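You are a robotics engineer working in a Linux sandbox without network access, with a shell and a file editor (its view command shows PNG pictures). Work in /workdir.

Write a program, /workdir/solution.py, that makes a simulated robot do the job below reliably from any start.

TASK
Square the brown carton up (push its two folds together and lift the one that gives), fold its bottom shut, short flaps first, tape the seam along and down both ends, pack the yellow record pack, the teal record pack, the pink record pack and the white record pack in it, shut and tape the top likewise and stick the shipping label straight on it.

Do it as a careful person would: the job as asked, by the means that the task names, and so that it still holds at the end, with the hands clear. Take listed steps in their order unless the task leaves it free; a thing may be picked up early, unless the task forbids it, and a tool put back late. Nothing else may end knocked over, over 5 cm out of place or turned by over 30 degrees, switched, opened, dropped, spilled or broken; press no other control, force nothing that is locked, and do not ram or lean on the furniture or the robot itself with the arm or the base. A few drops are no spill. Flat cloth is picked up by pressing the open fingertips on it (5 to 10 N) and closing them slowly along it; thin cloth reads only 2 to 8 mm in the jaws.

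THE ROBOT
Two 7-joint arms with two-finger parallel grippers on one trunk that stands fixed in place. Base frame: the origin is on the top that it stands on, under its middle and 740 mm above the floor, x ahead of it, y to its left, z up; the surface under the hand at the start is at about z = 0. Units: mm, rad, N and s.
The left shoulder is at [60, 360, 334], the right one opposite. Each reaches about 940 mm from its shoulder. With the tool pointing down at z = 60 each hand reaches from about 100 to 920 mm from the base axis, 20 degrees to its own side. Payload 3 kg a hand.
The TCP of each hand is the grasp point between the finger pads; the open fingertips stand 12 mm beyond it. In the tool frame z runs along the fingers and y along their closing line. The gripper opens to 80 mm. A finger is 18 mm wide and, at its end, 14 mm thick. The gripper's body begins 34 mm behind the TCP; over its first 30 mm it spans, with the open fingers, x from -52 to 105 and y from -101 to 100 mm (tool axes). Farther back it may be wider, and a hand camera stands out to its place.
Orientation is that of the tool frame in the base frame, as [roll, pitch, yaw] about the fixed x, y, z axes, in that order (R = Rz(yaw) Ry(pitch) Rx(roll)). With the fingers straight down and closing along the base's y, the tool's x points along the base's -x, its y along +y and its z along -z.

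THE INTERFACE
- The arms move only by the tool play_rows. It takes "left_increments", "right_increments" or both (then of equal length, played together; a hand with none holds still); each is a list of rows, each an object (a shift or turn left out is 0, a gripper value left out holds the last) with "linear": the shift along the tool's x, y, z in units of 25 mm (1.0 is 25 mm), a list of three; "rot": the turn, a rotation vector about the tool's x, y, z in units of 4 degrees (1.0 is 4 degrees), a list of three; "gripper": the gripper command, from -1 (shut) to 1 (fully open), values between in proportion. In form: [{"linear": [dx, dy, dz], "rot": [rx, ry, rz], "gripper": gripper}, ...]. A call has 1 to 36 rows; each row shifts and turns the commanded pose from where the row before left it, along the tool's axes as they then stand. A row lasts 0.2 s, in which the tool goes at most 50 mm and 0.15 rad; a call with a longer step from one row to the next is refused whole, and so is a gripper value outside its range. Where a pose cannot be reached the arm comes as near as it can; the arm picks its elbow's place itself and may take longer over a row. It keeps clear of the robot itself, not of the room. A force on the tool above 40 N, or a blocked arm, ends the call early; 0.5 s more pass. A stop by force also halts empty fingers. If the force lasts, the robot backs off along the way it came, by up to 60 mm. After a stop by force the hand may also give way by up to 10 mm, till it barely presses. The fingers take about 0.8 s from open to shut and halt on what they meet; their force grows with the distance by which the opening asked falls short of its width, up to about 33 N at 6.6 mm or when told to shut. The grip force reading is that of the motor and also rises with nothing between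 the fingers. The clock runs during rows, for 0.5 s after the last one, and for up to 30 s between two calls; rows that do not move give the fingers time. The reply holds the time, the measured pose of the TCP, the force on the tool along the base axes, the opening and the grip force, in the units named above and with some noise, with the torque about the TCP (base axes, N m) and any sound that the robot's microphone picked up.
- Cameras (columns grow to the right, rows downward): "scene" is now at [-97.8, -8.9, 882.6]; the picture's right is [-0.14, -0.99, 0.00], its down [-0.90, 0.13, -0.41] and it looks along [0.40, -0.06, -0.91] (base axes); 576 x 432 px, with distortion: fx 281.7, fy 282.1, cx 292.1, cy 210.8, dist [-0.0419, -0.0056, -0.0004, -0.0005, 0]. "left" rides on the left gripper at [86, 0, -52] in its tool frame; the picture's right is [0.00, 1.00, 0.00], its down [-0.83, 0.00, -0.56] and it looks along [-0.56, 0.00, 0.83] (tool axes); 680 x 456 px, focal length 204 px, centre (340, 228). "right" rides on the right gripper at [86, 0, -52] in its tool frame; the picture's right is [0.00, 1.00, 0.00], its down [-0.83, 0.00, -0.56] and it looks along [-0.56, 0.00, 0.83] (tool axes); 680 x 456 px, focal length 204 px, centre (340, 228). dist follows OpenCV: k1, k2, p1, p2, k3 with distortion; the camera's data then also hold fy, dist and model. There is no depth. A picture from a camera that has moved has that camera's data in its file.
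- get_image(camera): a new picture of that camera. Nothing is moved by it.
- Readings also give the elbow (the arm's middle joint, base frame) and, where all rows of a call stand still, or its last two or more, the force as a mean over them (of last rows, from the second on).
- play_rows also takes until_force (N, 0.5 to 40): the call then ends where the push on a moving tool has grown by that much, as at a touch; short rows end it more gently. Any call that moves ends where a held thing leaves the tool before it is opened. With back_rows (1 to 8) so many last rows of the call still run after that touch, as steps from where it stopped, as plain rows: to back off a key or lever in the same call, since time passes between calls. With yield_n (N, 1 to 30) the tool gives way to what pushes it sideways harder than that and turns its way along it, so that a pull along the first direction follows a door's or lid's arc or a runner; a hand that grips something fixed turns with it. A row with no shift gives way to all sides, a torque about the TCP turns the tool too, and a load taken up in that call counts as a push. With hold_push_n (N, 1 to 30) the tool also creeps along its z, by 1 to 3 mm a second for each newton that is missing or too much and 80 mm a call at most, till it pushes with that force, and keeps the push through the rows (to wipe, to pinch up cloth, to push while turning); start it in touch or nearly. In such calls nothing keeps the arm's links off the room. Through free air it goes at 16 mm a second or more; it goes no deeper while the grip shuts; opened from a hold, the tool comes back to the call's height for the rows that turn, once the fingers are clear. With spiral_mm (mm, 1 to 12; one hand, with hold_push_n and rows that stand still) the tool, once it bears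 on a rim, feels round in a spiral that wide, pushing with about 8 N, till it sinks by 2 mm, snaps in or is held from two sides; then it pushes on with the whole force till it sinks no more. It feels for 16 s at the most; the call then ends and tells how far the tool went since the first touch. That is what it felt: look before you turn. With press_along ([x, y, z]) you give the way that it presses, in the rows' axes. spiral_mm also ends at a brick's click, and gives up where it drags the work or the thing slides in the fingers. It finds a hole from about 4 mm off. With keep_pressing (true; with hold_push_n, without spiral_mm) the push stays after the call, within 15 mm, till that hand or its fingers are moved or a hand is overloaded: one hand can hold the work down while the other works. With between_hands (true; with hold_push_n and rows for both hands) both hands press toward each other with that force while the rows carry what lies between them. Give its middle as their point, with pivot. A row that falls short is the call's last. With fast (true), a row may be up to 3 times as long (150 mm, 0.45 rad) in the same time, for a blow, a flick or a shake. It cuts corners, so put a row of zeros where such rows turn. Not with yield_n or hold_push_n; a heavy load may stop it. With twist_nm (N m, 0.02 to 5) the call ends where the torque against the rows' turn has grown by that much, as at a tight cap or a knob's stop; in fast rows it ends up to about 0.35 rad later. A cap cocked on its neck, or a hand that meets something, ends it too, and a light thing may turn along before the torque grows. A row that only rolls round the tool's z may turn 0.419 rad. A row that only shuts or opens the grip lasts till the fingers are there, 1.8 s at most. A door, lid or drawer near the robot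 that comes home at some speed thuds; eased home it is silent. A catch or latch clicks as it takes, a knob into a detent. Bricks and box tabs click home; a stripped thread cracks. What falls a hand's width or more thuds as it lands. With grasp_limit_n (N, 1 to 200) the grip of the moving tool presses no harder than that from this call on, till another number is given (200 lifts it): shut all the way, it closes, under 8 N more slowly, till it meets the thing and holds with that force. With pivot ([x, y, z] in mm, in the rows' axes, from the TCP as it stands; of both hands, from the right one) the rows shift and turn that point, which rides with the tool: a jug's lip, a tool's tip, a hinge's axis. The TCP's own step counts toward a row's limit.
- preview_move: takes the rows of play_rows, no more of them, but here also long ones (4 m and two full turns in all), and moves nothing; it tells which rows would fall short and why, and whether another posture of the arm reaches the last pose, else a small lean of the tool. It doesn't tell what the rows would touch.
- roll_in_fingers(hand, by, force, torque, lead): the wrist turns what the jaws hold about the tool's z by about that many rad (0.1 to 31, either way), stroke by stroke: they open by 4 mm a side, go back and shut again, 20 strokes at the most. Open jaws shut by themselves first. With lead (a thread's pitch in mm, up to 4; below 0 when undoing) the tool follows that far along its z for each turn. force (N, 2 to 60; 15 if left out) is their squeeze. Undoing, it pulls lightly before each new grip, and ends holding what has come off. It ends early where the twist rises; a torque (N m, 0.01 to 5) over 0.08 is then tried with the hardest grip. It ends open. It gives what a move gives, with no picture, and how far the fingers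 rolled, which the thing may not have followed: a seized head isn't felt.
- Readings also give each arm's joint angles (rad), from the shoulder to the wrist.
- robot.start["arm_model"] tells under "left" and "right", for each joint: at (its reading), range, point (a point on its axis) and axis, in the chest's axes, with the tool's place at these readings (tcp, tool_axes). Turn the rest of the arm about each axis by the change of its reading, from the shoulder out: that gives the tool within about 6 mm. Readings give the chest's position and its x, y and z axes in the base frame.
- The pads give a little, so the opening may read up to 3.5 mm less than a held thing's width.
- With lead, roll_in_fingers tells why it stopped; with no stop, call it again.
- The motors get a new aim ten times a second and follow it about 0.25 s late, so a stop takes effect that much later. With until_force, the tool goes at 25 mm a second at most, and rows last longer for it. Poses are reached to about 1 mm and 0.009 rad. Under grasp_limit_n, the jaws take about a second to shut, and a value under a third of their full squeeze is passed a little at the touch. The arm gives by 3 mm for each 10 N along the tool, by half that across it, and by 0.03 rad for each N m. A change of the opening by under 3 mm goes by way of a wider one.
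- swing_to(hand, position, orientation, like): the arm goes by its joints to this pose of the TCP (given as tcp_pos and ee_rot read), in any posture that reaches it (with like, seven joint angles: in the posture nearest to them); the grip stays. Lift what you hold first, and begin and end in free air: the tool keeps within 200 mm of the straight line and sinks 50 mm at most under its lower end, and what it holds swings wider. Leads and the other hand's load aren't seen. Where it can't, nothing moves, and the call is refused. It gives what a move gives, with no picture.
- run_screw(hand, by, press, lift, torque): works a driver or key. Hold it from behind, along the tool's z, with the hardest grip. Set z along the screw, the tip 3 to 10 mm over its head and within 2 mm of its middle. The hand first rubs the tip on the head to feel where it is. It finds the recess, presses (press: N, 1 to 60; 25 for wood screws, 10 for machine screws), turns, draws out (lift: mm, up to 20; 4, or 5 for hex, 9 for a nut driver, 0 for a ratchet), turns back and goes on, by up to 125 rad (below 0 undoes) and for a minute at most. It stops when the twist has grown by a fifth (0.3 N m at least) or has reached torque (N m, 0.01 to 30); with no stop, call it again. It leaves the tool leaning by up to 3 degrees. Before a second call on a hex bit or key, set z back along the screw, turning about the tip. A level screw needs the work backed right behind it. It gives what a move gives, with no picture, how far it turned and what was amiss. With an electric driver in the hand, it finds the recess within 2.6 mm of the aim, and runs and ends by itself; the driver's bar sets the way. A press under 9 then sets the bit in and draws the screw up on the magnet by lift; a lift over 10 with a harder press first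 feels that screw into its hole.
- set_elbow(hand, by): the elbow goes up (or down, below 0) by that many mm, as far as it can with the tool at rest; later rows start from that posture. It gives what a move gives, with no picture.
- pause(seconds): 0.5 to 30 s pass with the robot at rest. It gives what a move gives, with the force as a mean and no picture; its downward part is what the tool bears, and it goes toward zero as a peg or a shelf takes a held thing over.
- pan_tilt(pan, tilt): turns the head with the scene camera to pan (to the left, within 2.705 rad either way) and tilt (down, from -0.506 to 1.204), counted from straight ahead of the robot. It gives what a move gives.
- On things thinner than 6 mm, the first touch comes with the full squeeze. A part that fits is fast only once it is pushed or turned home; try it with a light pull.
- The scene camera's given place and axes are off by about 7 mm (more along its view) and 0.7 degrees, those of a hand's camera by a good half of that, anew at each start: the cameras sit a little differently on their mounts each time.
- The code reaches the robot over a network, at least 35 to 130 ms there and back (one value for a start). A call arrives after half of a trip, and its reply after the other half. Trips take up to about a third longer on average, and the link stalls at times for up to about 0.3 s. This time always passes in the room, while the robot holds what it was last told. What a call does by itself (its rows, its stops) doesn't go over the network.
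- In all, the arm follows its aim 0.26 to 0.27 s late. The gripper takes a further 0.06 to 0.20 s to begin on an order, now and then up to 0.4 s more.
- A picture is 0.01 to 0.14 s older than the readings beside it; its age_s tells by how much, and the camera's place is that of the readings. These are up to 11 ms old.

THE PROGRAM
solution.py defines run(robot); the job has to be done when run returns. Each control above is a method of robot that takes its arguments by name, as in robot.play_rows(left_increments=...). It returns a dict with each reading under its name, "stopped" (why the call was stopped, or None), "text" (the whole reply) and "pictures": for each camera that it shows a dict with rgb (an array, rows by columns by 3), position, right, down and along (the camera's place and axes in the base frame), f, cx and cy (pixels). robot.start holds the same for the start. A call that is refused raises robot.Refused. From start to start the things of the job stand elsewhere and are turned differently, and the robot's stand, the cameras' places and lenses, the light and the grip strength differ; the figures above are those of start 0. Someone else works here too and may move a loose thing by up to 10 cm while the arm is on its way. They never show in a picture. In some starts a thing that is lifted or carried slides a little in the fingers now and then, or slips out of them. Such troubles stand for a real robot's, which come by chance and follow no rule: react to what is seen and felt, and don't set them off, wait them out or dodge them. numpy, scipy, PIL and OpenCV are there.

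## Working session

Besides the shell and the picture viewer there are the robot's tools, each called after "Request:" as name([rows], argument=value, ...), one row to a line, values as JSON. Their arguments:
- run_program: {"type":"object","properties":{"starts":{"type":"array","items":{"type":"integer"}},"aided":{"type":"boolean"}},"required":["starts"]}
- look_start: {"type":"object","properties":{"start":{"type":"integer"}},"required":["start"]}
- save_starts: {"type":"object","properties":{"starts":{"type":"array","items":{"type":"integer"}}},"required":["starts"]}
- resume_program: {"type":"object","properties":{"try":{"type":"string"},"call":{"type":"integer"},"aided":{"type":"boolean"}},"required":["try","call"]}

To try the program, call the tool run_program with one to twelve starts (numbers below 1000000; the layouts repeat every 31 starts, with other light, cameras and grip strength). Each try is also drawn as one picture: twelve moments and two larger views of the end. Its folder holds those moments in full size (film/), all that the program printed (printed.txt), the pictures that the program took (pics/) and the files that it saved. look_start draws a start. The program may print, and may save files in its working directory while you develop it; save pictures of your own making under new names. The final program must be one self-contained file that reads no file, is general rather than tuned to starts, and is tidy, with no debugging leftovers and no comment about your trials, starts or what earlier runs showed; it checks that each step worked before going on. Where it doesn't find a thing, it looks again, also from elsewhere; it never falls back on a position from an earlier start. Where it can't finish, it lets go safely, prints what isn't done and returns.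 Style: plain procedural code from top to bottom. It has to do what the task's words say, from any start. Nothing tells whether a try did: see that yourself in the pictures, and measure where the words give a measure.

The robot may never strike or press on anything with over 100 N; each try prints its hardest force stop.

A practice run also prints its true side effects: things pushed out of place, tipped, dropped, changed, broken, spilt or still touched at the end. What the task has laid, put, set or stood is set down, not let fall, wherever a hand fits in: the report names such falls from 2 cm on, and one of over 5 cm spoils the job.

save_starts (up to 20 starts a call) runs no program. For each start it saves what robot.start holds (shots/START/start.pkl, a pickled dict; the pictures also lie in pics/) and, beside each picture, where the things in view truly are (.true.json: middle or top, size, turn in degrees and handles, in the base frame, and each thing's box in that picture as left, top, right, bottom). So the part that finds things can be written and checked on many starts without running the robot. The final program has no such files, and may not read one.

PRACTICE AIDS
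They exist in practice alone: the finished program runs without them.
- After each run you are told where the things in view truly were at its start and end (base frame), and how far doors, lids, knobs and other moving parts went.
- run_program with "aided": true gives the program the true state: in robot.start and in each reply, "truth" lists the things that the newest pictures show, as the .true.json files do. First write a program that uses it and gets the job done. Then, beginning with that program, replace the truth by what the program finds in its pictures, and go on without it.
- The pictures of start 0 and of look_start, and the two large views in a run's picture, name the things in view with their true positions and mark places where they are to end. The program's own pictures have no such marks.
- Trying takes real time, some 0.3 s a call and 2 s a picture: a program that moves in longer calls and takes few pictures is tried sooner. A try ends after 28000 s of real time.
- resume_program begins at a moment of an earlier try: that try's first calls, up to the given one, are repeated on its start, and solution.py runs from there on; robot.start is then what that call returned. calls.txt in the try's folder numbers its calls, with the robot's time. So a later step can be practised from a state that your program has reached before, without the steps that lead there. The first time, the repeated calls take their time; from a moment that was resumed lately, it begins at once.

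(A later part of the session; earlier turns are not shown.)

```bash
cd /workdir; sed -n 400,991p src/d_job.py
```

```text
def at_near_flap(rim, u, angle, off=0, up=0):
    near = np.cross(u, Z)
    axes = leaning(near, max(angle, 0) / 6, near)
    hinge = rim + 91.5 * near + (-20 if top_up(rim) else 48) * u
    if angle >= 0:
        point = on_flap(hinge, near, angle, 72, off)[0]
    else:
        point = on_flap(hinge, near, angle, 92, 0)[0] - 20 * Z + off * near
    return point + up * Z - axes @ vec(-9, 0, 12), axes


def astride(rim, u, angle, off=0, up=0):
    """The left hand's fingers on either side of the seam, one of them on the near flap at this angle."""
    near = np.cross(u, Z)
    out = rot(Z, 45) @ near
    axes = leaning(out, 25, out)
    point = on_flap(rim + 91.5 * near - 38 * u, near, angle, 60, off)[0]
    return point + up * Z - axes @ vec(np.interp(angle, (50, 70), (-9, 9)), 40, 12), axes


def beside_seam(rim, u, up):
    near = np.cross(u, Z)
    return touching(rim + 80 * near + (2 + up) * Z, Z, leaning(near, 16, near))


def on_carton(alongs, beyonds, ups):
    """A grid of points, counted from the middle of the rim."""
    rim, u = STATE['rim']
    return rim + np.stack(np.meshgrid(alongs, beyonds, ups), -1).reshape(-1, 3) @ frame(Z, u).T


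def top_up(rim):
    return bool(rim[2] < 250)


def shutting(rim, u):
    """The moves that shut the four upper flaps, creasing each of them, and leave the left hand on them."""
    first, last = (-70, 94) if top_up(rim) else (0, 98)
    fold = sorted({*range(first, 81, 10), 84, 86, 88, 90, *(range(12, 30, 1) if top_up(rim) else ())})
    return dict(
        ready=both([at_short_flaps(rim, u, 0, 60), at_short_flaps(rim, u, 0, 8)]),
        fold_short=both([at_short_flaps(rim, u, a) for a in (*range(0, 81, 10), *range(86, last + 1, 2))]),
        leave=both([at_short_flaps(rim, u, a) for a in (85, 70, 55)] + [at_short_flaps(rim, u, 20, 45, 92)]),
        over={L: [on_short_flaps(rim - 100 * u, u, 125), on_short_flaps(rim, u, 125), on_short_flaps(rim, u, 60)],
              R: [at_far_flap(rim + 70 * u, u, 0, -30, 50), at_far_flap(rim + 60 * u, u, first, 20),
                  at_far_flap(rim, u, first, 20)]},
        hold={L: [on_short_flaps(rim, u, up) for up in (4, 2, 0, -2)]},
        fold_far={R: [at_far_flap(rim, u, a) for a in fold + [92]]},
        spring={R: [at_far_flap(rim, u, a) for a in (70, 50, 30, 20)]},
        out={L: [on_short_flaps(rim, u, 125), at_near_flap(rim, u, first, 15, 40 - first)],
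             R: [behind_wall(rim, u, 15, 60), behind_wall(rim, u, 15)]},
        brace={L: [at_near_flap(rim, u, first, 12)], R: [behind_wall(rim, u)]},
        fold_near={L: [at_near_flap(rim, u, a) for a in fold[:-1] + [89]]},
        rise={L: [at_near_flap(rim, u, a) for a in (70, 50, 30)] + [at_near_flap(rim, u, 20, 0, 40)],
              R: [behind_wall(rim, u)] * 3 + [behind_wall(rim, u, 15)]},
        change={L: [astride(rim, u, 20, 10, 50)], R: [behind_wall(rim, u, 15, 60)]},
        again={R: [at_far_flap(rim + 8 * u, u, a) for a in (15, 30, 50, 70, 82, 85, 88, 90, 92)]},
        press={L: [astride(rim, u, a) for a in (15, 30, 50, 70, 82, 85, 88, 90)] + [astride(rim, u, 90, -2)]},
        away={R: [at_far_flap(rim + 8 * u, u, 90, 4), at_far_flap(rim + 40 * u, u, 90, 20),
                  at_far_flap(rim + 80 * u + 30 * np.cross(Z, u), u, 90, 70)]})


def flaps_after():
    """The angles at which the flaps stand after each of the moves that bend them."""
    wide, creased = (-69, 25) if top_up(STATE['rim'][0]) else (0, 47)
    return dict(fold_short=(51, wide, wide), fold_far=(86, wide, creased), fold_near=(87, creased, creased),
                again=(90, creased, 90), press=(90, 90, 90))


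def shut():
    """Folds the upper flaps shut, the short ones first.  The left hand stays on them."""
    names = list(shutting(*STATE['rim']))
    if STATE['flaps'][1] > 0:
        names = names[names.index('change'):]
    elif STATE['flaps'][2] > 0:
        names = names[names.index('out'):]
    for _ in range(3):
        rim, u = STATE['rim']
        later = {L: [astride(rim, u, 90, 12), beside_seam(rim, u, 12), beside_seam(rim, u, 0)]}
        splayed = carton(38, 358) if top_up(rim) else []
        hop_both(script([*map(shutting(rim, u).get, names), later]), carton(92) + splayed)
        if see_upright(look(L, R, SCENE)):
            break
    grips = {'over': {L: 80}, names[0]: {L: 80, R: 0}, 'ready': {L: 0, R: 0}}
    for name in names:
        if name in ('over', 'brace', 'again', 'press'):
            see_upright(look(L, R, SCENE))
        play(shutting(*STATE['rim'])[name], grips.get(name), retries=2, rest=12 if name.startswith('fold') else 2,
             stride=25 if name in ('ready', 'leave', 'over', 'out', 'rise', 'change', 'away') else 8)
        STATE['flaps'] = max(STATE['flaps'], flaps_after().get(name, ()))
    if abs(bear_down(L, 9)[2]) > 6:
        raise Trouble('the flaps do not lie flat')


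def in_long_flaps(rim, u, angle, off=0, up=0):
    """Hand poses with the shut fingertips on the inside of the long flaps, these being bent outward by angle."""
    return {hand: touching(*on_flap(rim + 91.5 * out - 20 * u + up * Z, -out, angle, 74 - angle / 10, off),
                           leaning(out, max(6 - angle / 10, -3), out))
            for hand, out in ((L, np.cross(u, Z)), (R, np.cross(Z, u)))}


def splay():
    """Bends the long top flaps outward, so that a hand can set the packs right down in the carton."""
    def ways(stages):
        return both([in_long_flaps(*STATE['rim'], *stage) for stage in stages])

    outward = [(angle,) for angle in (*range(0, 121, 10), 124, 127, 130)]
    for _ in range(3):
        hop_both(ways([(0, 10, 60), (0, 10)] + outward), carton(92))
        if see_upright(look(L, R, SCENE)):
            break
    play(ways([(0, 10, 60)]), {L: 0, R: 0}, rest=4)
    play(ways([(0, 10)]), stride=10)
    play(ways(outward), stride=7, rest=8, retries=1)
    STATE['flaps'] = 0, -69, -69
    play(ways([(angle,) for angle in range(120, 69, -10)]), stride=8)
    play({hand: [moved(AIM[hand], 90 * Z)] for hand in (L, R)})
    travel(L, ASIDE[L], carton(92, 350))


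# ---------------------------------------------------------------- packing

PACK_GRIP = vec(-6, 0, 85), rot(Y, -5) @ frame(-Z, X)
SLOTS = ((71, 8), (36, 6.5), (-71, -8), (-17.5, 0))  # how far beyond the middle each pack stands, and its lean


def into_slot(slot, lean, grip=PACK_GRIP):
    """The way down into the carton; the pack leans so that a finger fits between it and the wall."""
    rim, u = STATE['rim']
    axes = rot(u, lean) @ frame(Z, u)
    centre = vec(*rim[:2], 8 + 16 * abs(sin(lean))) - 4 * u + 92 * axes[:, 2]
    return [holding(centre + (slot - inward * np.sign(lean)) * np.cross(Z, u) + up * Z, axes, grip)
            for up, inward in ((315, 12), (30, 12), (13, 0))]


def stow(name, slot, lean):
    """Stands a pack in the carton."""
    def plan(centre, axes):
        spin = wrapped(azimuth(STATE['rim'][1]) - azimuth(axes[:, 0]) - 75) + 75
        stages = [(centre + up * Z, 0) for up in (100, 0, 245)]
        stages += [(vec(min(430, corner()[0]), -450, 357), spin / 3), (vec(380, -200, 407), spin * 2 / 3)]
        return [holding(p, rot(Z, angle) @ axes, PACK_GRIP) for p, angle in stages] + into_slot(slot, lean)

    go(R, *take_pack(name, plan, carton(92, 350))[:3])
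    see_upright(look(SCENE))
    go(R, into_slot(slot, lean)[0])
    go(R, *into_slot(slot, lean, see_held(name, PACK_GRIP)), stride=18)
    if not feel({R: -32 * Z}, 4):
        raise Trouble('the %s pack does not meet the bottom of the carton' % name)
    let_go(PLACES[name], 39)
    del THINGS[name], PLACES[name]
    shift(R, 22 * (Z - AIM[R][1][:, 2]), stride=8, retries=1)
    shift(R, 110 * Z)


def check_pack(name, slot):
    views = look(R, SCENE)
    see_upright(views)
    top = on_carton(range(-80, 81, 10), slot + np.arange(-30, 31, 5), [-18])
    if max(share_of(name, [view], top) for view in views) < 0.15:
        raise Unseen('the %s pack does not show in the carton' % name)


# ---------------------------------------------------------------- taping
# The gun's x runs along its handle toward the roller, and its z along the roll's axis.

def on_handle(up, pitch, spin=0, side=0):
    """A grip on the gun's handle from that side of it, with the fingers pitched toward the roller."""
    return vec(-42, -17, 0) + up * rot(X, side) @ Z, rot(X, side) @ rot(Y, -pitch) @ frame(-Z, X) @ rot(Z, spin)


GUN_GRIP = on_handle(7, 33)
CARRYING_GRIPS = [on_handle(2, 10), GUN_GRIP, on_handle(2, -15, 180)]
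SPARE_GRIPS = [on_handle(2, 30, 0, 90)] + [on_handle(2, pitch, spin, side) for side in (0, 180, -90)
                                           for pitch, spin in ((5, 0), (30, 0), (-15, 180), (-3, 180))]
PASSING = vec(340, -190, 380)  # where the handle is when the hands pass the gun to each other
ROLLER = vec(141, -51, 0)
GUN_BALLS = np.array([(138, -48, 15, 20), (138, -48, -15, 20), (105, -30, 0, 32), (-90, -17, 0, 20), (-140, -17, 0, 20)]
                     + [(36 + 26 * cos(a), 9 + 26 * sin(a), 0, 33) for a in range(0, 360, 60)])


def hold_gun(grip):
    STATE['held'] = 'gun', grip
    LOAD[R] = np.column_stack([(GUN_BALLS[:, :3] - grip[0]) @ grip[1], GUN_BALLS[:, 3]])


def cramped(place):
    """By how much the gun's handle lies too close to the base of the right arm."""
    return np.clip(235 - length((holding(*place, GUN_GRIP)[0] - SHOULDER[R])[:2]), 0, 38)


def over_gun(place, up, grip):
    """The hand's pose over the gun; it leans and keeps away from the arm's own base where the gun lies close to it."""
    (p, axes), close = holding(*place, grip), cramped(place) / 40
    away = axes[:, 1] * np.sign(axes[:, 1] @ (p - SHOULDER[R]))
    outward = rot(np.cross(Z, away), 22 * close)
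    return p + outward @ (up * Z + 0.6 * close * max(up - 30, 0) * away), outward @ axes


def take_gun(grips, spare=()):
    """Lifts the tape gun with the one of the grips that suits the arm best, and tells whether it needed a spare one."""
    def way(grip, *ups):
        return [over_gun(PLACES['gun'], up, grip) for up in ups]

    def clear(p, axes):
        hand = BODY[:AT_FOREARM]
        return axes[2, 2] < -0.4 and gap(p + hand[:, 1:4] @ axes.T, hand[:, 4], *carton(92)).min() > 5

    for _ in range(5):
        grip, makeshift = take_best([(cost + 0.7 * makeshift, {R: q}, (grip, makeshift))
                                     for makeshift, choices in enumerate((grips, spare))
                                     for grip in choices if clear(*way(grip, 0)[0]) for top in (70, 55)
                                     for cost, q in ranked(R, way(grip, top, 30, 0, 30, 100), carton(60))], carton(60))
        go(R, grip=50)
        if not stayed('gun', R):
            continue
        go(R, *way(grip, 35))
        settle(R)
        go(R, *way(grip, 0), stride=12, retries=1)
        if grasp('gun', 15, 32):
            off = (STATE['held'][1][0] - grip[0]) @ grip[1]
            hold_gun((grip[0] + grip[1] @ (off * (X + Z)), grip[1]))
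            go(R, *way(grip, 30, 100), stride=25)
            return makeshift
        go(R, *way(grip, 70), grip=50)
    raise Trouble('the tape gun cannot be gripped')


def handy_place():
    """Where the gun lay at first, or farther from the arm's base if need be."""
    origin, axes = STATE['gun place']
    return origin - 2 * cramped((origin, axes)) * Y, axes


def hanging(grip):
    """The pose, nose down, in which the hands pass the gun to each other while the right one has this grip."""
    axes = frame(-Z, rot(Z, -80) @ X) @ frame(X, -grip[1][:, 2]).T
    return PASSING - axes @ HANDLE, axes


def change_grip(new):
    """The left hand takes the gun by its tail and turns it, so that the right hand can grip it anew."""
    def way(grip, *backs):
        p, axes = holding(*hanging(grip), grip)
        return [(p - back * axes[:, 2], axes) for back in backs]

    def on_tail(up, spin=0):
        return PASSING + (50 + up) * Z, frame(-Z, rot(Z, 100 + spin) @ X)

    old = STATE['held'][1]
    spin = (azimuth(hanging(new)[1][:, 2]) - azimuth(hanging(old)[1][:, 2]) + 225) % 360 - 225
    turning = [on_tail(0, share * spin) for share in (0, 0.5, 1)]
    hop_both({L: [on_tail(80)] + turning, R: way(old, 0, 0, 110, 110)}, carton(92))
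    old = see_held('gun', old)
    play({L: [on_tail(50)], R: way(old, 0)}, {L: 60}, rest=2)
    settle(L, R)
    go(L, turning[0], stride=10)
    go(L, grip=0)
    if width(L) < 15:
        raise Trouble('the left hand does not get hold of the tape gun')
    try:
        let_go(hanging(new), 60)
        go(R, *way(old, 110), stride=20)
        go(L, *turning)
        hop(R, way(new, 110, 0), work=carton(92))
        go(R, *way(new, 40), stride=20, rest=2)
        settle(R)
        go(R, *way(new, 0), stride=10)
        if not grasp('gun', 15, 32):
            raise Trouble('the right hand does not get hold of the tape gun')
        hold_gun(new)
    finally:
        THINGS.pop('gun', None)
        if R not in LOAD:
            feel({L: -160 * Z}, 3, 5)
        go(L, grip=45, rest=2)
    shift(L, 80 * Z)
    travel(L, ASIDE[L], carton(92) + [moved_box(BOUNDS['gun'], hanging(new))])


def lay_gun(place):
    """Lays the tape gun down at this place, unless it lies there already."""
    def way(grip):
        return [over_gun(place, up, grip) for up in (70, 30, 0, 30, 70)]

    if R not in LOAD:
        if steps(place, PLACES['gun'], 15, 0.3) == 1:
            return
        costs = [ranked(R, way(grip))[0][0] for grip in CARRYING_GRIPS]
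        grips = [grip for grip, cost in zip(CARRYING_GRIPS, costs) if cost < min(costs) + 0.3]
        if take_gun(grips, SPARE_GRIPS):
            change_grip(grips[0])
    grip = STATE['held'][1]
    hop(R, way(grip), work=carton(92))
    go(R, over_gun(place, 25, see_held('gun', grip)), stride=15)
    if not feel({R: -35 * Z}, 2.5, 1):
        raise Trouble('the tape gun does not meet the table')
    let_go(place, 50)
    go(R, *way(grip)[3:], stride=20)
    see('gun', look(R))


def put_gun_handy():
    lay_gun(handy_place())


def put_gun_back():
    lay_gun(STATE['gun place'])


def put_gun_aside():
    """Lays the gun in the table's corner, because the hand needs its place to get at the label."""
    lay_gun((STATE['table'] + vec(-180, 75, 29), np.eye(3)))


def on_seam(grip, along, up, lean, beyond=0, roll=0):
    """The hand's pose with the roller's axis at this place over the seam, the gun leaning ahead by lean."""
    rim, u = STATE['rim']
    far = np.cross(Z, u)
    axes = rot(u, roll) @ frame(far, -Z * cos(lean) - u * sin(lean))
    return holding(rim + along * u + beyond * far + (up + 2) * Z - axes @ ROLLER, axes, grip)


def tape():
    """Rolls tape up the left end, along the seam and down the right end, while the left hand holds the flaps."""
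    def way(*stages):
        return [on_seam(grip, *stage) for stage in stages]

    see_upright(look(L, R, SCENE))
    grip = GUN_GRIP
    take_gun([grip])
    lead = way((230, 53, 10, 135, 21), (-60, 53, 10, 135, 21), (-122, 38, 7, 40), (-142, 5, 5), (-140, -60, 2))
    begun = lead + way((-118, -60, 2), (-118, 10, 2), (-88, 10, 0))
    whole = begun + way((70, 10, 51), (121, 10, 51), (121, -62, 51), (121, -62, 41), (170, 0, 45))
    traced = trace(R, postures(R, lead[0]), whole)
    costs = strain(R, traced, alone=True) + strain(R, trace(R, traced[0], begun))
    take_best([(cost, {R: q}, None) for cost, q in zip(costs, traced[0])], carton(2))
    go(R, *lead[1:], stride=30, rest=2)
    weight = -force(R)[2]
    grip = see_held(*STATE['held'])
    HEARD.clear()
    go(R, *way((-128, -60, 2)), stride=8)
    go(R, *way((-110, -60, 2)), stride=2, rest=2)
    go(R, *way((-110, -3, 2), (-110, 5, 2), (-107, 10, 2), (-97, 10, 2), (-88, 9, 0)), stride=4, rest=2, retries=1)
    if 'rip' not in HEARD:
        raise Trouble('the tape does not come off the roll')
    rim, u = STATE['rim']
    go(L, astride(rim, u, 90, 12), beside_seam(rim, u, 12), stride=10)
    go(L, beside_seam(rim, u, -2), stride=2, rest=2, retries=1)
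    bear_down(L, 10)
    go(R, *way((-20, 8, 22)), stride=10, rest=2, retries=1)
    lower = bear_down(R, 5, weight)
    go(R, *[moved(pose, lower) for pose in way((70, 7, 51), (105, 7, 51))], stride=10, retries=1)
    go(R, *way((113, 7, 51), (122, 5, 51), (126, -2, 51), (124, -10, 51), (116, -12, 51), (116, -62, 51)), stride=4)
    for along, lean in [(116, lean) for lean in range(47, 38, -2)] + [(113, lean) for lean in range(40, 51, 2)]:
        go(R, *way((along, -62, lean)), stride=2, rest=2)
        if 'snap' in HEARD:
            break
    else:
        raise Trouble('the tape is not cut')
    go(R, *way((135, -60, 45), (170, 0, 45)), stride=15)
    go(L, beside_seam(rim, u, 20), beside_seam(rim - 60 * u, u, 70))
    travel(L, ASIDE[L], carton(2))


def taped():
    views = look(R, SCENE)
    see_upright(views)
    return share_of('orange', views[1:], on_carton(range(-100, 101, 10), (-5, 5), [2])) > 0.7


def seal():
    if min(STATE['flaps']) < 90 or not taped():
        put_gun_handy()
        shut()
        tape()
        if not taped():
            raise Trouble('the tape does not cover the seam')


# ---------------------------------------------------------------- labelling
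# A label's place is its middle and the direction from there to the end by which it is taken.

def at_label(middle, free, back, up, slope=38):
    """The right hand's pose at the label's corner, the fingers pointing across the label and down by slope."""
    out = np.cross(Z, free)
    return middle + 47 * free + (33 + back) * out + (up - 3) * Z, frame(-out * cos(slope) - Z * sin(slope), -free)


def on_label(middle, free, along, across, up=0, lean=21):
    """The left hand's pose with the edge of its shut fingertips at this place on the label."""
    out = np.cross(Z, free)
    side = rot(Z, -35) @ -out
    return touching(middle + along * free + across * out - 8 * side + up * Z, Z, leaning(side, lean, side))


def take_label():
    """Pinches the corner that sticks out of the feeder, and lifts the label off."""
    def way():
        middle, axes = PLACES['feeder']
        return [at_label(middle, axes[:, 0], *stage) for stage in ((50, 110), (30, 12), (0, 0), (0, 20), (0, 110))]

    face = np.array([(x, y, 0) for x in range(-50, 11, 5) for y in range(-30, 31, 5)])
    for _ in range(4):
        hop(R, way(), work=carton(2))
        if not stayed('feeder', R, SCENE):
            continue
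        go(R, way()[1], grip=46, stride=30)
        if not see('feeder', look(R)):
            shift(R, 100 * Z)
            continue
        go(R, way()[1])
        settle(R)
        go(R, way()[2], stride=10, rest=1)
        go(R, way()[3], grip=0, stride=5, rest=2, retries=1)
        go(R, way()[4], stride=10, retries=1)
        middle, axes = PLACES['feeder']
        if share_of('slate', look(R), middle + face @ axes.T) > 0.5:
            LOAD[R] = np.array([(x, 0, 35, 40) for x in (20, 80)])
            return
    raise Trouble('the label does not come off the feeder')


def label_place():
    rim, u = STATE['rim']
    return rim + 47 * np.cross(Z, u) + 2 * Z, u


def laying(off=0, askew=0):
    """The right hand's ways to lay the label on the far flap and to leave it there.

    They make up for a label that would lie so far off and askew.
    """
    (middle, free), back = label_place(), rot(Z, -askew)
    stages = dict(ready=[(0, -10, 110)], lay=[(0, -34, 64), (0, -17, 48), (0, -9, 27)], loose=[(0, -8, 32)],
                  peel=[(30, 12, 32), (50, 25, 45)], away=[(170, 40, 120)])
    return {name: [at_label(middle + along * free - back @ (off * (X + Y)), back @ free, out, up, 60)
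                   for along, out, up in stages[name]] for name in stages}


def stroke(place, across, *alongs):
    """Sets the left fingertips down on the label, and draws them along it."""
    way = [on_label(*place, along, across) for along in alongs]
    go(L, moved(AIM[L], 9 * Z), moved(way[0], 9 * Z), moved(way[0], 5 * Z), stride=12, rest=1, retries=1)
    if not feel({L: -11 * Z}, 2, 0.6):
        raise Trouble('the label is not under the hand')
    for pose in way:
        slide(L, pose, 5, 7)


def lay_label():
    """Lays the label on the carton; the left hand pins it there while the right one comes off its glue."""
    def pinning():
        stages = (-78, -25, 130, 6), (-78, -35, 50, 14), (-20, -27, 25), (-20, -27), (-46, -27), (-25, -18)
        return [on_label(*label_place(), *stage) for stage in stages]

    if share_of('white', look(SCENE), on_carton(range(-50, 51, 10), range(15, 80, 10), [2])) > 0.5:
        return LOAD.clear()
    ways = laying()
    hop_both(script([{L: pinning()[:2], R: ways['ready'] * 2}, {R: ways['lay']}, {L: pinning()[2:]},
                     {R: ways['peel'] + ways['away']}]), carton(2))
    see_upright(look(L, R, SCENE))
    ways = laying()
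    play({L: pinning()[1:2], R: ways['ready']}, {L: 0}, stride=25, rest=2)
    go(R, *ways['lay'], stride=6, rest=2)
    seen, askew = see_label(look(L, R, SCENE), *label_place(), held=True)
    if abs(askew) > 3 or length(seen - label_place()[0]) > 7:
        ways = laying(seen - label_place()[0], askew)
        go(R, *ways['lay'], stride=6, rest=2)
    go(L, pinning()[2], stride=12)
    stroke(label_place(), -27, -20, -46)
    stroke(label_place(), -18, -25)
    LOAD.clear()
    go(R, *ways['loose'], grip=14, stride=6, rest=2, retries=1)
    go(R, *ways['peel'], stride=6, rest=2, retries=1)
    go(R, *ways['away'], stride=25, retries=1)
    shift(L, 90 * Z)
    travel(R, ASIDE[R], carton(2))


def label_seen():
    """Where the label lies on the carton; it has to lie straight."""
    views = look(L, SCENE)
    see_upright(views)
    middle, askew = see_label(views, *label_place(), held=False)
    if abs(askew) > 8:
        print('The label lies askew by %.0f degrees.' % askew)
    return middle, rot(Z, askew) @ label_place()[1]


def wipe_label():
    """Wipes the whole label down."""
    hop(L, [on_label(*label_place(), *stage) for stage in ((-25, -18, 90), (-46, -27), (46, 27))], work=carton(2))
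    go(L, grip=0)
    place = label_seen()
    for across in (-27, -9, 9, 27):
        stroke(place, across, 46, -46)
    go(L, moved(AIM[L], 20 * Z), on_label(*place, -25, -18, 90))
    label_seen()
    travel(L, ASIDE[L], carton(2))


# ---------------------------------------------------------------- the job

def retreat():
    """Draws the hands back, and sets down what the right one holds."""
    if 'held' in STATE and width(R) < 10:
        del STATE['held'], LOAD[R]
    for hand in (R, L):
        with suppress(Trouble):
            if hand == R and 'held' in STATE and STATE['held'][0] in PACKS:
                shift(R, max((500 if 'rim' in STATE else 390) - AIM[R][0][2], 1) * Z, stride=15, retries=1)
            elif AIM[hand][0][2] < 420:
                shift(hand, 40 * Z - 40 * AIM[hand][1][:, 2], stride=10, retries=1)
    with suppress(Trouble):
        travel(L, ASIDE[L], carton(92, 350))
    if 'held' in STATE and STATE['held'][0] == 'gun':
        put_gun_handy()
    elif 'held' in STATE:
        name, grip = STATE['held']
        centre, axes = PLACES[name]
        way = [holding(centre + up * Z, axes, grip) for up in (245, 30)]
        hop(R, way, work=carton(92, 350))
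        go(R, way[1])
        stand_pack(name, centre, PACK_GRIP if 'rim' in STATE else PARK_GRIP)
    for hand in (R, L):
        travel(hand, ASIDE[hand], carton(92, 350))


def look_again():
    """Finds anew what a mishap may have moved."""
    with suppress(Trouble):
        if 'rim' in STATE:
            sprung = [flaps for flaps in flaps_after().values() if flaps[0] < 90]
            if STATE['flaps'] > sprung[-1] and not taped():
                STATE['flaps'] = sprung[-1]
            see_upright(look(SCENE), [flaps for flaps in sprung if flaps > STATE['flaps']][:1])
        elif 'lying' in STATE:
            see_lying(look(SCENE))
    for name in BOUNDS:
        if name in PLACES and name not in THINGS:
            search(name)


def job():
    """(what, step, arguments) for each step, in their order."""
    todo = [('finding the things', survey, ())]
    todo += [('standing the %s pack aside' % name, park, (name,)) for name in reversed(PACKS)]
    todo += [('squaring the carton up', square, ()),
             ('standing it up', stand_up, ()),
             ('shutting and taping the bottom', seal, ()),
             ('laying the tape gun down', put_gun_handy, ()),
             ('turning the carton over', turn_over, ()),
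             ('opening the top', splay, ())]
    for name, (slot, lean) in zip(PACKS, SLOTS):
        todo += [('packing the %s pack' % name, stow, (name, slot, lean)), ('checking it', check_pack, (name, slot))]
    return todo + [('shutting and taping the top', seal, ()),
                   ('laying the tape gun aside', put_gun_aside, ()),
                   ('taking the label', take_label, ()),
                   ('laying it on the carton', lay_label, ()),
                   ('wiping it down', wipe_label, ()),
                   ('putting the tape gun back', put_gun_back, ())]


def attempt(what, step, arguments):
    """Does a step, with a fresh look after each mishap, and tells whether it worked."""
    troubles = Trouble, STATE['robot'].Refused
    for again in range(6):
        try:
            if again:
                look_again()
            step(*arguments)
            return True
        except troubles as trouble:
            print('Trouble in %s: %s' % (what, trouble))
        with suppress(*troubles):
            retreat()
    return False


def run(robot):
    STATE.update(robot=robot, readings=robot.start)
    AIM.update({hand: measured(hand) for hand in (L, R)})
    todo, undone = job(), []
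    for k, (what, step, arguments) in enumerate(todo):
        if attempt(what, step, arguments):
            continue
        if step is not put_gun_aside or LOAD:
            undone = [what for what, _, _ in todo[k:]]
            break
    if undone:
        print('Not done:', '; '.join(undone))
```

```bash
cd /workdir; cat src/c_see.py
```

```text
# ---------------------------------------------------------------- pictures
# A colour is (brightness, red against green, green against blue) in logarithms, counted from the table's colour.

CAMERAS = (L, R, SCENE)
BLURS = (0.6, 1.2, 2.4, 4.8, 9.6)
COLOURS = dict(  # each with how much it may differ
    table=((0.1, 0, 0), (0.8, 0.07, 0.08)), card=((-0.4, 0.09, 0.08), (0.9, 0.08, 0.11)),
    yellow=((-0.1, 0.06, 0.6), (0.8, 0.12, 0.36)), teal=((-0.4, -0.6, -0.18), (0.9, 0.42, 0.2)),
    pink=((0, 0.28, -0.24), (0.8, 0.2, 0.16)), white=((0.3, -0.1, -0.18), (0.7, 0.1, 0.14)),
    black=((-1.3, -0.03, -0.08), (0.7, 0.25, 0.3)), slate=((-0.9, -0.14, -0.27), (0.7, 0.13, 0.17)),
    red=((-0.3, 0.75, -0.17), (0.9, 0.35, 0.2)), orange=((-0.3, 0.27, 0.45), (0.8, 0.15, 0.25)))
MOUNTS = dict(error=np.zeros(18),  # for each camera, the shift and the turn (rad) by which its data are off
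              spread=np.diag(np.kron((0.55, 0.55, 1), (5, 5, 9, 0.009, 0.009, 0.009)) ** 2))


def colours(rgb):
    red, green, blue = np.moveaxis(np.log(rgb + np.float32(8)), -1, 0)
    return np.stack([(red + green + blue) / 3, red - green, green - blue], -1)


def columns(view):
    return 6 * CAMERAS.index(view['camera']) + np.arange(6)


def mount(view, errors):
    """Sets the camera's place and axes, allowing for the errors of its mount."""
    given, error = np.column_stack([view['right'], view['down'], view['along']]), errors[columns(view)]
    view.update(eye=view['position'] + given @ error[:3], axes=given @ Rotation.from_rotvec(error[3:]).as_matrix())


def bulge(view, squared):
    k1, k2 = view.get('dist', (0, 0))[:2]
    return 1 + (k1 + k2 * np.minimum(squared, 3)) * np.minimum(squared, 3)


def pixels(view, points):
    """Rows and columns in which the points show; those outside the picture come to lie on its border."""
    v = (points - view['eye']) @ view['axes']
    x, y = (v[..., k] / np.maximum(v[..., 2], 1e-3) for k in (0, 1))
    scale, (high, wide) = bulge(view, x * x + y * y), view['rgb'].shape[:2]
    return (np.clip(view['cy'] + view.get('fy', view['f']) * scale * y, 0, high - 1).astype(int),
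            np.clip(view['cx'] + view['f'] * scale * x, 0, wide - 1).astype(int))


def rays(view, row, column):
    x, y = (column + 0.5 - view['cx']) / view['f'], (row + 0.5 - view['cy']) / view.get('fy', view['f'])
    scale = np.ones_like(x)
    for _ in range(4):
        scale = bulge(view, (x * x + y * y) / scale ** 2)
    return unit(np.stack([x, y, scale], -1)) @ view['axes'].T


def first_hit(eye, directions, blocks):
    """How far rays go before they meet one of the boxes."""
    nearest = np.full(directions.shape[:-1], np.inf)
    for block in blocks:
        inward = np.linalg.inv(block['axes']).T
        pace = 1 / (directions @ inward + 1e-9)
        middle, half = (block['centre'] - eye) @ inward * pace, block['half'] * np.abs(pace)
        enter, leave = (middle - half).max(-1), (middle + half).min(-1)
        nearest = np.where((enter < leave) & (enter > 0), np.minimum(nearest, enter), nearest)
    return nearest


def shown(view, points, blur=0):
    """The colours at the points, blurred over about so many mm."""
    level = np.searchsorted(BLURS[:-1], 0.7 * blur * view['f'] / length(points - view['eye']))
    return view['colours'][(level, *pixels(view, points))] - STATE[view['camera'], 'table colour']


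def in_sight(view, points):
    row, column = pixels(view, points)
    return view['free'][row // 4, column // 4] > length(points - view['eye']) - 10


def prepared(camera, picture):
    """A picture with its colours, and with how far each ray goes before the robot hides the rest."""
    view = dict(picture, camera=camera)
    mount(view, MOUNTS['error'])
    view['colours'] = np.array([colours(cv2.GaussianBlur(np.float32(view['rgb']), None, blur)) for blur in BLURS])
    view['rays'] = rays(view, *np.mgrid[1.5:view['rgb'].shape[0]:4, 1.5:view['rgb'].shape[1]:4])
    free = first_hit(view['eye'], view['rays'], FIXED[1:3])
    for hand in (L, R):
        foot = box(SHOULDER[hand] * Y + vec(-40, 0, 15), (220, 190, 30))
        palm = moved_box(box((0, 0, -70), (44, 206, 78)), measured(hand))
        free = np.minimum(free, first_hit(view['eye'], view['rays'], [foot, palm]))
        body = BODY.copy()
        body[:AT_PALM, 2] -= np.sign(body[:AT_PALM, 2]) * (40 - width(hand) / 2)
        for centre, radius in zip(*balls(hand, joints(hand), body)):
            ahead = view['rays'] @ (centre - view['eye'])
            hit = (ahead > 0) & (length(centre - view['eye']) ** 2 - ahead ** 2 < (1.2 * radius + 3) ** 2)
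            free[hit] = np.minimum(free[hit], ahead[hit] - radius)
    view['free'] = view['past robot'] = np.pad(free[1:-1, 1:-1], 1)
    if (camera, 'table colour') not in STATE:
        table = np.array([(x, y, 0) for x in range(0, 600, 15) for y in range(-750, 400, 15)])
        STATE[camera, 'table colour'] = np.median(view['colours'][1][pixels(view, table[in_sight(view, table)])], 0)
    return view


def look(*cameras):
    return [prepared(camera, STATE['robot'].get_image(camera=camera)['pictures'][camera]) for camera in cameras]


def likeness(seen, colour):
    usual, leeway = np.moveaxis(colour, -2, 0)
    return 1 / (1 + length((seen - usual) / leeway) ** 4 / 2)


def contrast(a, b):
    return length((a - b) / vec(0.3, 0.06, 0.08))


def mount_rows(view, points, normals):
    """How the places at which the points are seen move along the normals with the errors of the mounts."""
    result = np.zeros((len(points), 18))
    result[:, columns(view)] = np.hstack([normals @ view['axes'], np.cross(points - view['eye'], normals) @ view['axes']])
    return result


def dark_patch(view, point):
    """The ray to the middle of the dark patch that shows near the point, and the patch's size."""
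    top, left = np.subtract(pixels(view, point), 65)
    _, seen, _, blurred, _ = view['colours'][:, top:top + 130, left:left + 130].sum(-1)
    row, column = np.add(np.unravel_index(blurred[45:85, 45:85].argmin(), (40, 40)), 45)
    dark = cv2.morphologyEx(np.uint8(seen < blurred[row, column] + 0.75), cv2.MORPH_OPEN, np.ones((9, 9)))
    _, patches, stats, centres = cv2.connectedComponentsWithStats(dark)
    return rays(view, *centres[patches[row, column], ::-1] + (top, left)), stats[patches[row, column], -1]


def see_fingers(view):
    """Measures how a hand camera sits, if it shows the dark pads of the open fingers clearly."""
    p, axes = measured(view['camera'])
    pads = [p + axes @ vec(0, side * 45.4, 2.5) for side in (1, -1)]
    directions, sizes = zip(*(dark_patch(view, pad) for pad in pads))
    if max(sizes) > min(1.2 * min(sizes), 3200):
        return
    for pad, ray in zip(pads, directions):
        normals = frame(ray, axes[:, 1]).T[:2]
        slopes, spread = mount_rows(view, np.array([pad, pad]), normals), MOUNTS['spread']
        gain = spread @ slopes.T @ np.linalg.inv(slopes @ spread @ slopes.T + 0.2 * np.eye(2))
        MOUNTS['error'] = MOUNTS['error'] + gain @ (normals @ (pad - view['eye']) - slopes @ MOUNTS['error'])
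        MOUNTS['spread'] = spread - gain @ slopes @ spread


# ---------------------------------------------------------------- fitting shapes to pictures
# A shape is a list of parts (edges, box or None).  An edge is a point, its direction, the normals of the face
# in front of it and of the face behind it, and the colour of the face in front.

@lru_cache(None)
def box_edges(colour, size):
    edges, sides = [], np.vstack([np.eye(3), -np.eye(3)])
    for front, back in ((front, back) for front in sides for back in sides if front @ back == 0):
        along = np.cross(back, front)
        shares = np.linspace(-1, 1, 2 * round(abs(along @ size) / (4 + max(size) / 25)) + 1)[1::2]
        edges += [((front + back + share * along) * size / 2, along, front, back, *COLOURS[colour]) for share in shares]
    return np.array(edges)


def solid(colour, centre, size, axes=np.eye(3)):
    return placed(box_edges(colour, size), (vec(*centre), axes)), box(centre, size, axes)


def sheet(colour, centre, size, axes=np.eye(3)):
    edges = box_edges(colour, (*size, 0))
    return placed(edges[edges[:, 2, 2] > 0] * vec(1, 1, 1, 0, 1, 1)[:, None], (vec(*centre), axes)), None


def disc(colour, centre, normal, radius, count):
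    spokes = rot(normal, np.arange(count) * 360 / count) @ frame(normal, X)[:, 0]
    return np.array([(centre + radius * out, np.cross(out, normal), normal, 0 * Z, *COLOURS[colour])
                     for out in spokes]), None


def drum(colour, centre, radius, thick):
    """The round face of a cylinder that stands along z."""
    edges = []
    for out in rot(Z, np.arange(0, 360, 12)) @ X:
        for end in (Z, -Z):
            edges.append((centre + radius * out + thick / 2 * end, np.cross(end, out), out, end, *COLOURS[colour]))
            edges += [(centre + radius * out + share * thick * end, end, *rot(end, vec(6, -6)) @ out, *COLOURS[colour])
                      for share in (-0.4, -0.2, 0, 0.2, 0.4)]
    return np.array(edges), None


def placed(edges, pose):
    result = np.broadcast_to(edges, pose[0].shape[:-1] + edges.shape).copy()
    result[..., :4, :] = edges[:, :4] @ pose[1].swapaxes(-1, -2)[..., None, :, :]
    result[..., 0, :] += pose[0][..., None, :]
    return result


def outline(view, edges):
    """Which of the edges are in sight and on an outline, and for these the way outward as the camera sees it."""
    v = unit(edges[..., 0, :] - view['eye'])
    along, front, back = np.einsum('...kj,...j->k...', edges[..., 1:4, :], v)
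    chosen = (np.abs(along) < 0.94) & (front < -0.08) & (back >= -0.08)
    chosen[chosen] = in_sight(view, edges[..., 0, :][chosen])
    return chosen, unit(np.cross(edges[..., 1, :][chosen], v[chosen]))


def response(inside, outside, colour):
    """From 0 to 1, how much two colours side by side look like the edge of a face of that colour."""
    step = contrast(inside, outside) ** 2
    return likeness(inside, colour) * step / (1 + step)


def rough_scores(edges, poses, views, leeway):
    """For each pose, how well the pictures show the edges within about leeway mm."""
    total, count = 0, len(edges) * len(views) / 12
    edges = placed(edges, poses)
    for view in views:
        chosen, out = outline(view, edges)
        points, colour = edges[..., 0, :][chosen], edges[..., 4:, :][chosen]
        inside, outside = (shown(view, points + side * leeway * out, leeway / 3) for side in (-1, 1))
        total += np.bincount(np.nonzero(chosen)[0], response(inside, outside, colour), len(edges)).astype(float)
        count += chosen.sum(1)
    return total / count


def matches(view, edges, blocks, reach):
    """The edges that should show, the ways outward, how far out each does show, and how clearly."""
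    chosen, out = outline(view, edges)
    v = edges[chosen, 0] - view['eye']
    behind = first_hit(view['eye'], unit(v + 2 * out), blocks) - length(v)
    clear = behind > np.where(edges[chosen, 3].any(1), 15, -15)
    chosen, out, v = np.flatnonzero(chosen)[clear], out[clear], v[clear]
    pitch = np.maximum(max(reach / 8, 0.5), 0.6 * length(v) / view['f'])[:, None]
    across = edges[chosen, :1] + (np.arange(-13.5, 14) * pitch)[..., None] * out[:, None]
    seen = shown(view, across, 0.7 * pitch)
    inside = sum(share * seen[:, 4 - k:23 - k] for k, share in enumerate((0.25, 0.25, 0.2, 0.2, 0.1)))
    outside = sum(share * seen[:, 5 + k:24 + k] for k, share in enumerate((0.25, 0.25, 0.2, 0.2, 0.1)))
    step = contrast(inside, outside)
    clarity = response(inside, outside, edges[chosen, None, 4:])[:, 1:-1]
    clarity *= (step[:, 1:-1] >= step[:, :-2]) & (step[:, 1:-1] >= step[:, 2:]) & in_sight(view, across[:, 5:22])
    clarity /= 1 + (np.arange(-8, 9) / 8) ** 2
    return chosen, out, (clarity.argmax(1) - 8) * pitch[:, 0], clarity.max(1), pitch[:, 0]


def fit(shape, posed, values, spreads, views, leeway):
    """Adjusts the values (two shifts, a turn and the shape's own) and the mounts till the edges lie where they show."""
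    def edges_at(values):
        return placed(np.vstack([edges for edges, _ in shape(*values[3:])]), posed(values[:3]))

    count = len(values)
    start = now = np.hstack([values, MOUNTS['error']])
    known = np.linalg.inv(block_diag(np.diag(np.square(spreads)), MOUNTS['spread']))
    for reach in leeway * vec(1.8, 1.2, 0.8, 0.5, 0.4):
        pose, edges = posed(now[:3]), edges_at(now[:count])
        blocks = [moved_box(block, pose) for _, block in shape(*now[3:count]) if block]
        changes = np.stack([edges_at(now[:count] + step)[:, 0] - edges[:, 0] for step in np.eye(count)], -1)
        found = []
        for view in views:
            mount(view, now[count:])
            chosen, out, *rest = matches(view, edges, blocks, reach)
            found.append((np.hstack([(out[:, None] @ changes[chosen])[:, 0], -mount_rows(view, edges[chosen, 0], out)]), *rest))
        slopes, offsets, clarity, pitch = map(np.concatenate, zip(*found))
        change = 0 * now
        for tolerance in (5, 3, 2, 1.5):
            agreed = clarity / (1 + ((offsets - slopes @ change) / pitch / tolerance) ** 4)
            weighted = slopes.T * agreed / (3 + 6 * pitch ** 2)
            spread = np.linalg.inv(known + weighted @ slopes)
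            change = spread @ (weighted @ offsets + known @ (start - now))
        now = now + change
    return dict(pose=posed(now[:3]), values=now[:count], share=agreed.sum() / (len(agreed) + 15 * len(views)),
                mounts=dict(error=now[count:], spread=spread[count:, count:]))


def moved_box(block, pose):
    return dict(centre=pose[0] + pose[1] @ block['centre'], half=block['half'], axes=pose[1] @ block['axes'])


def moved_shape(shape, pose):
    return [(placed(edges, pose), block and moved_box(block, pose)) for edges, block in shape]


def locate(name, shape, views, pose, reach=(120, 120, 36), leeway=12, own=(), plane=np.eye(3), spreads=None):
    """Finds a shape that has shifted and turned in a plane, within reach of the pose.

    own holds (value, spread) for each of the shape's arguments.
    """
    def posed(values):
        return pose[0] + values[..., :2] @ plane.T[:2], rot(plane[:, 2], values[..., 2]) @ pose[1]

    others = [block for thing, block in THINGS.items() if thing != name]
    for view in views:
        mount(view, MOUNTS['error'])
        view['free'] = np.minimum(view['past robot'], first_hit(view['eye'], view['rays'], others))
    expected, doubts = np.reshape(own, (-1, 2)).T
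    edges = np.random.default_rng(0).permutation(np.vstack([edges for edges, _ in shape(*expected)]))
    pitch = vec(1, 1, 60 / length(np.cross(edges[:, 0], plane[:, 2] @ pose[1])).max()) * 1.2 * leeway
    grid = np.stack(np.meshgrid(*(np.arange(-k, k + 1) for k in np.round(reach / pitch))), -1).reshape(-1, 3)
    for block in [] if own else others:
        grid = grid[gap(posed(grid * pitch)[0], 10, block) > 0]
    for count in (40, 120, 400):
        few = edges[:max(count, 300000 // len(grid))]
        parts = np.array_split(grid, len(grid) * len(few) // 30000 + 1)
        scores = np.hstack([rough_scores(few, posed(part * pitch), views, leeway) for part in parts])
        grid = grid[np.argsort(-scores)[:len(grid) // 10 + 100]]
    tried = [0 * Z]
    for candidate in grid:
        if len(tried) < 4 and np.abs(candidate - tried).max(1).min() > (len(tried) > 1):
            tried.append(candidate)
    fits = [fit(shape, posed, np.hstack([candidate * pitch, expected]), (*(spreads or 2 * pitch), *doubts), views, leeway)
            for candidate in tried]
    for found in fits:
        found['stayed'] = steps(pose, found['pose'], 25, 0.17) == 1
    return max(fits, key=lambda found: found['share'] * (1 + 0.08 * (found is fits[0]) + 0.2 * found['stayed']))


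# ---------------------------------------------------------------- the shapes of the things

def pack_shape(colour):
    records = [disc('black', 16 * out + 14 * Z, out, 72, 20) for out in (Y, -Y)]
    return [solid(colour, 0 * Z, (184, 32, 184)), sheet('white', 92 * Z, (68, 24))] + records


def gun_side(out):
    roll, roller = vec(36.3, 10, 0) + 24.5 * out, vec(141.5, -50.4, 0) + 25 * out
    return [disc('orange', roll, out, 53.7, 48), disc('red', roll, out, 36.3, 20), disc('black', roller, out, 12, 12)]


SHAPES = dict(
    leaflet=[solid('white', (0, 0, 135), (420, 3, 300), rot(X, -30))],
    gun=[solid('red', (-88, -17, 0), (128, 20.5, 26))] + gun_side(Z) + gun_side(-Z),
    carton=[solid('card', 6 * Z, (388, 388, 12))],
    yellow=pack_shape('yellow'), teal=pack_shape('teal'), pink=pack_shape('pink'),
    feeder=[solid('slate', (-29, 0, -38), (106, 114, 73)), sheet('white', 0 * Z, (114, 76))],
    white=pack_shape('white'))
BOUNDS = dict({name: shape[0][1] for name, shape in SHAPES.items() if name != 'carton'},
              feeder=box((-26, 0, -38), (118, 120, 74)), gun=box(0 * Z, (306, 126, 30)))
LIES = dict(  # the origin's height, the heading give or take so much, and the share of the edges that has to show
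    leaflet=(0, -90, 50, 0.4), gun=(29, 0, 80, 0.3), carton=(0, -90, 40, 0.15), feeder=(75, 180, 80, 0.3),
    **{name: (92, -90, 90, 0.24) for name in PACKS})


HANDLE = vec(-88, -17, 0)
WHOLE_GUN = SHAPES['gun'] + [drum('orange', vec(36.3, 10, 0), 53.7, 49)]


def tilted(height, pitch, roll):
    """The pose of a gun whose handle is so high above the origin."""
    axes = rot(Y, -pitch) @ rot(X, roll)
    return height * Z - axes @ HANDLE, axes


def label_shape(lift, pitch, roll):
    edges, _ = sheet('white', lift * Z, (114, 76), rot(Y, -pitch) @ rot(X, roll))
    return [(edges[edges[:, 0, 0] + edges[:, 0, 1] < 35], None)]  # the corner by which it is held is left out


def lying_shape(skew):
    axes = np.column_stack([X, Y, rot(Y, skew) @ Z])
    return [solid('card', (0, 0, 93.5 * cos(skew)), (215, 388, 184), axes)]


def upright_shape(height, skew, short, near, far):
    """The carton with its upper flaps at these angles; the origin lies in the middle of its rim."""
    u, v = rot(Z, skew / 2) @ X, rot(Z, -skew / 2) @ Y
    parts = [solid('card', (0, 0, -height / 2), (215, 184, height - 2), np.column_stack([u, v, Z]))]
    for side, angle in ((1, far), (-1, near)):
        for hinge, along, wide, bend in ((side * 91.5 * v, side * u, 210, angle),
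                                         (side * 107 * u - 4 * Z, -side * v, 174, short)):
            axes = frame(Z, along) @ rot(X, bend)
            parts.append(solid('card', hinge + 45 * axes[:, 2], (wide, 4, 90), axes))
    return parts


# ---------------------------------------------------------------- finding the things

def accept(name, found, least=0.17):
    """The pose of a fit, if enough of its edges show.  A clear fit also tells more about the cameras' mounts."""
    if found['share'] < least:
        raise Unseen('the %s is not seen' % name)
    if found['share'] > 0.3:
        MOUNTS.update(found['mounts'])
        MOUNTS['spread'] += np.diag(np.tile(np.repeat((0.1, 0.0003), 3), 3) ** 2)
    return found['pose']


def note(name, pose):
    PLACES[name] = pose
    if name in BOUNDS:
        THINGS[name] = moved_box(BOUNDS[name], pose)


def see(name, views, anywhere=False):
    """Finds a thing near its last place or anywhere on the table, and tells whether it has stayed in place."""
    height, heading, turn, least = LIES[name]
    pose, reach = (vec(300, -180, height), rot(Z, heading)), (320, 620, turn)
    if not anywhere:
        pose, reach = PLACES[name], (120, 120, 30)
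    found = locate(name, lambda: SHAPES[name], views, pose, reach, leeway=12 if height else 17)
    note(name, accept(name, found, least + 0.04 * anywhere))
    return found['stayed']


def red_spot(view):
    """The place round which most of the tape gun's red shows."""
    grid = np.moveaxis(np.mgrid[-60:640:8, -1120:480:8, 45:46][..., 0], 0, -1)
    red = in_sight(view, grid) & (likeness(shown(view, grid, 3), np.array(COLOURS['red'])) > 0.7)
    others = [block for thing, block in THINGS.items() if thing not in ('gun', 'feeder')]
    red &= first_hit(view['eye'], unit(grid - view['eye']), others) > length(grid - view['eye']) + 60
    amount = cv2.GaussianBlur(np.float32(red), None, 6, borderType=cv2.BORDER_CONSTANT)
    if amount.max() < 0.06:
        raise Unseen('the gun is not seen')
    return grid[np.unravel_index(amount.argmax(), amount.shape)] * (X + Y)


def see_fallen_gun(views, spot):
    """Finds the gun near the spot, on either side or edge, or with one end propped up on something."""
    def located(rest, spreads):
        return locate('gun', lambda *own: moved_shape(WHOLE_GUN, tilted(*own)), views, (spot, np.eye(3)),
                      (140, 140, 180), own=list(zip(rest, spreads)))

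    lying = [located(rest, (2, 1, 3)) for rest in ((29, 0, 0), (29, 0, 180), (34, 22, -90), (18, 7, 90))]
    propped = [located((*rest, roll), (20, 12, 20)) for rest in ((42, 22), (85, -15)) for roll in (0, 90, 180, -90)]
    lying, propped = (max(fits, key=lambda found: found['share']) for fits in (lying, propped))
    found = propped if propped['share'] > 1.1 * lying['share'] else lying
    note('gun', holding(*accept('gun', found, 0.3), tilted(*found['values'][3:])))


def see_table(views):
    found = locate('table', lambda: [sheet('table', 0 * Z, (700, 1300))], views, (vec(300, -180, 0), np.eye(3)),
                   reach=(200, 300, 0), leeway=14)
    middle, _ = accept('table', found, 0.1)
    STATE['table'] = middle + vec(350, -650, 0)  # its far right corner
    THINGS['wall'] = box(middle + vec(400, 0, 300), (100, 3000, 1500))


def see_lying(views):
    """Finds the squared carton on its side, and tells whether it has stayed in place."""
    centre, u = STATE['lying']
    found = locate('carton', lying_shape, views, (centre - 94 * Z, frame(Z, u)), leeway=14, own=[(8, 6)])
    middle, axes = accept('carton', found)
    if abs(found['values'][3]) > 22:
        raise Trouble('the carton has not stayed square')
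    STATE['lying'] = middle + 94 * Z, axes[:, 0]
    return found['stayed']


def see_upright(views, other_flaps=()):
    """Finds the upright carton, whose flaps may also stand in other ways, and tells whether it has stayed in place."""
    def located(flaps):
        skew = (0, 7) if flaps[0] < 80 and not top_up(rim) else (0, 1)
        return locate('carton', lambda *own: upright_shape(rim[2], *own), views, (rim, frame(Z, u)),
                      own=[skew] + [(angle, 2 if angle > 80 else 7) for angle in flaps])

    rim, u = STATE['rim']
    fits = {flaps: located(flaps) for flaps in {STATE['flaps'], *other_flaps}}
    flaps = max(fits, key=lambda flaps: fits[flaps]['share'])
    middle, axes = accept('carton', fits[flaps])
    STATE.update(rim=(middle, axes[:, 0]), flaps=flaps)
    return fits[flaps]['stayed']


def see_held(name, grip):
    """The right hand's pose in the frame of the thing that it holds, which may have slid between the fingers.

    Little shows of a pack, so it counts as turned only where that fits the picture clearly better.
    """
    (p, axes), back, views = measured(R), (-grip[0], np.eye(3)), look(R)
    shape = moved_shape(SHAPES[name], back)
    along, margin = (1, 0.08) if name in PACKS else (12, 0)
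    slid, swung = (locate(name, lambda: shape, views, (p, axes @ grip[1].T), vec(along, 12, turn), leeway=5,
                          plane=axes @ rot(X, 90), spreads=(along / 4, 3, turn / 3)) for turn in (1, 18))
    origin, turned = (swung if swung['share'] > slid['share'] + margin else slid)['pose']
    return grip[0] + (p - origin) @ turned, turned.T @ axes


def see_label(views, middle, free, held):
    """The middle of the label, which lies about level near that place, and the angle by which it is turned."""
    found = locate('label', label_shape, views, (middle, frame(Z, free)), reach=(45, 45, 35), leeway=9,
                   own=[(4, 4), (0, 4), (7, 5)] if held else [(0, 0.1)] * 3)
    seen, axes = accept('label', found)
    return seen, wrapped(azimuth(axes[:, 0]) - azimuth(free))


def share_of(colour, views, points):
    """The share of the points in sight that show this colour."""
    seen = np.vstack([shown(view, points[in_sight(view, points)], 2) for view in views])
    like, card = (likeness(seen, np.array(COLOURS[name])) for name in (colour, 'card'))
    return np.sum(like > np.maximum(card, 0.3)) / max(len(seen), 1)
```

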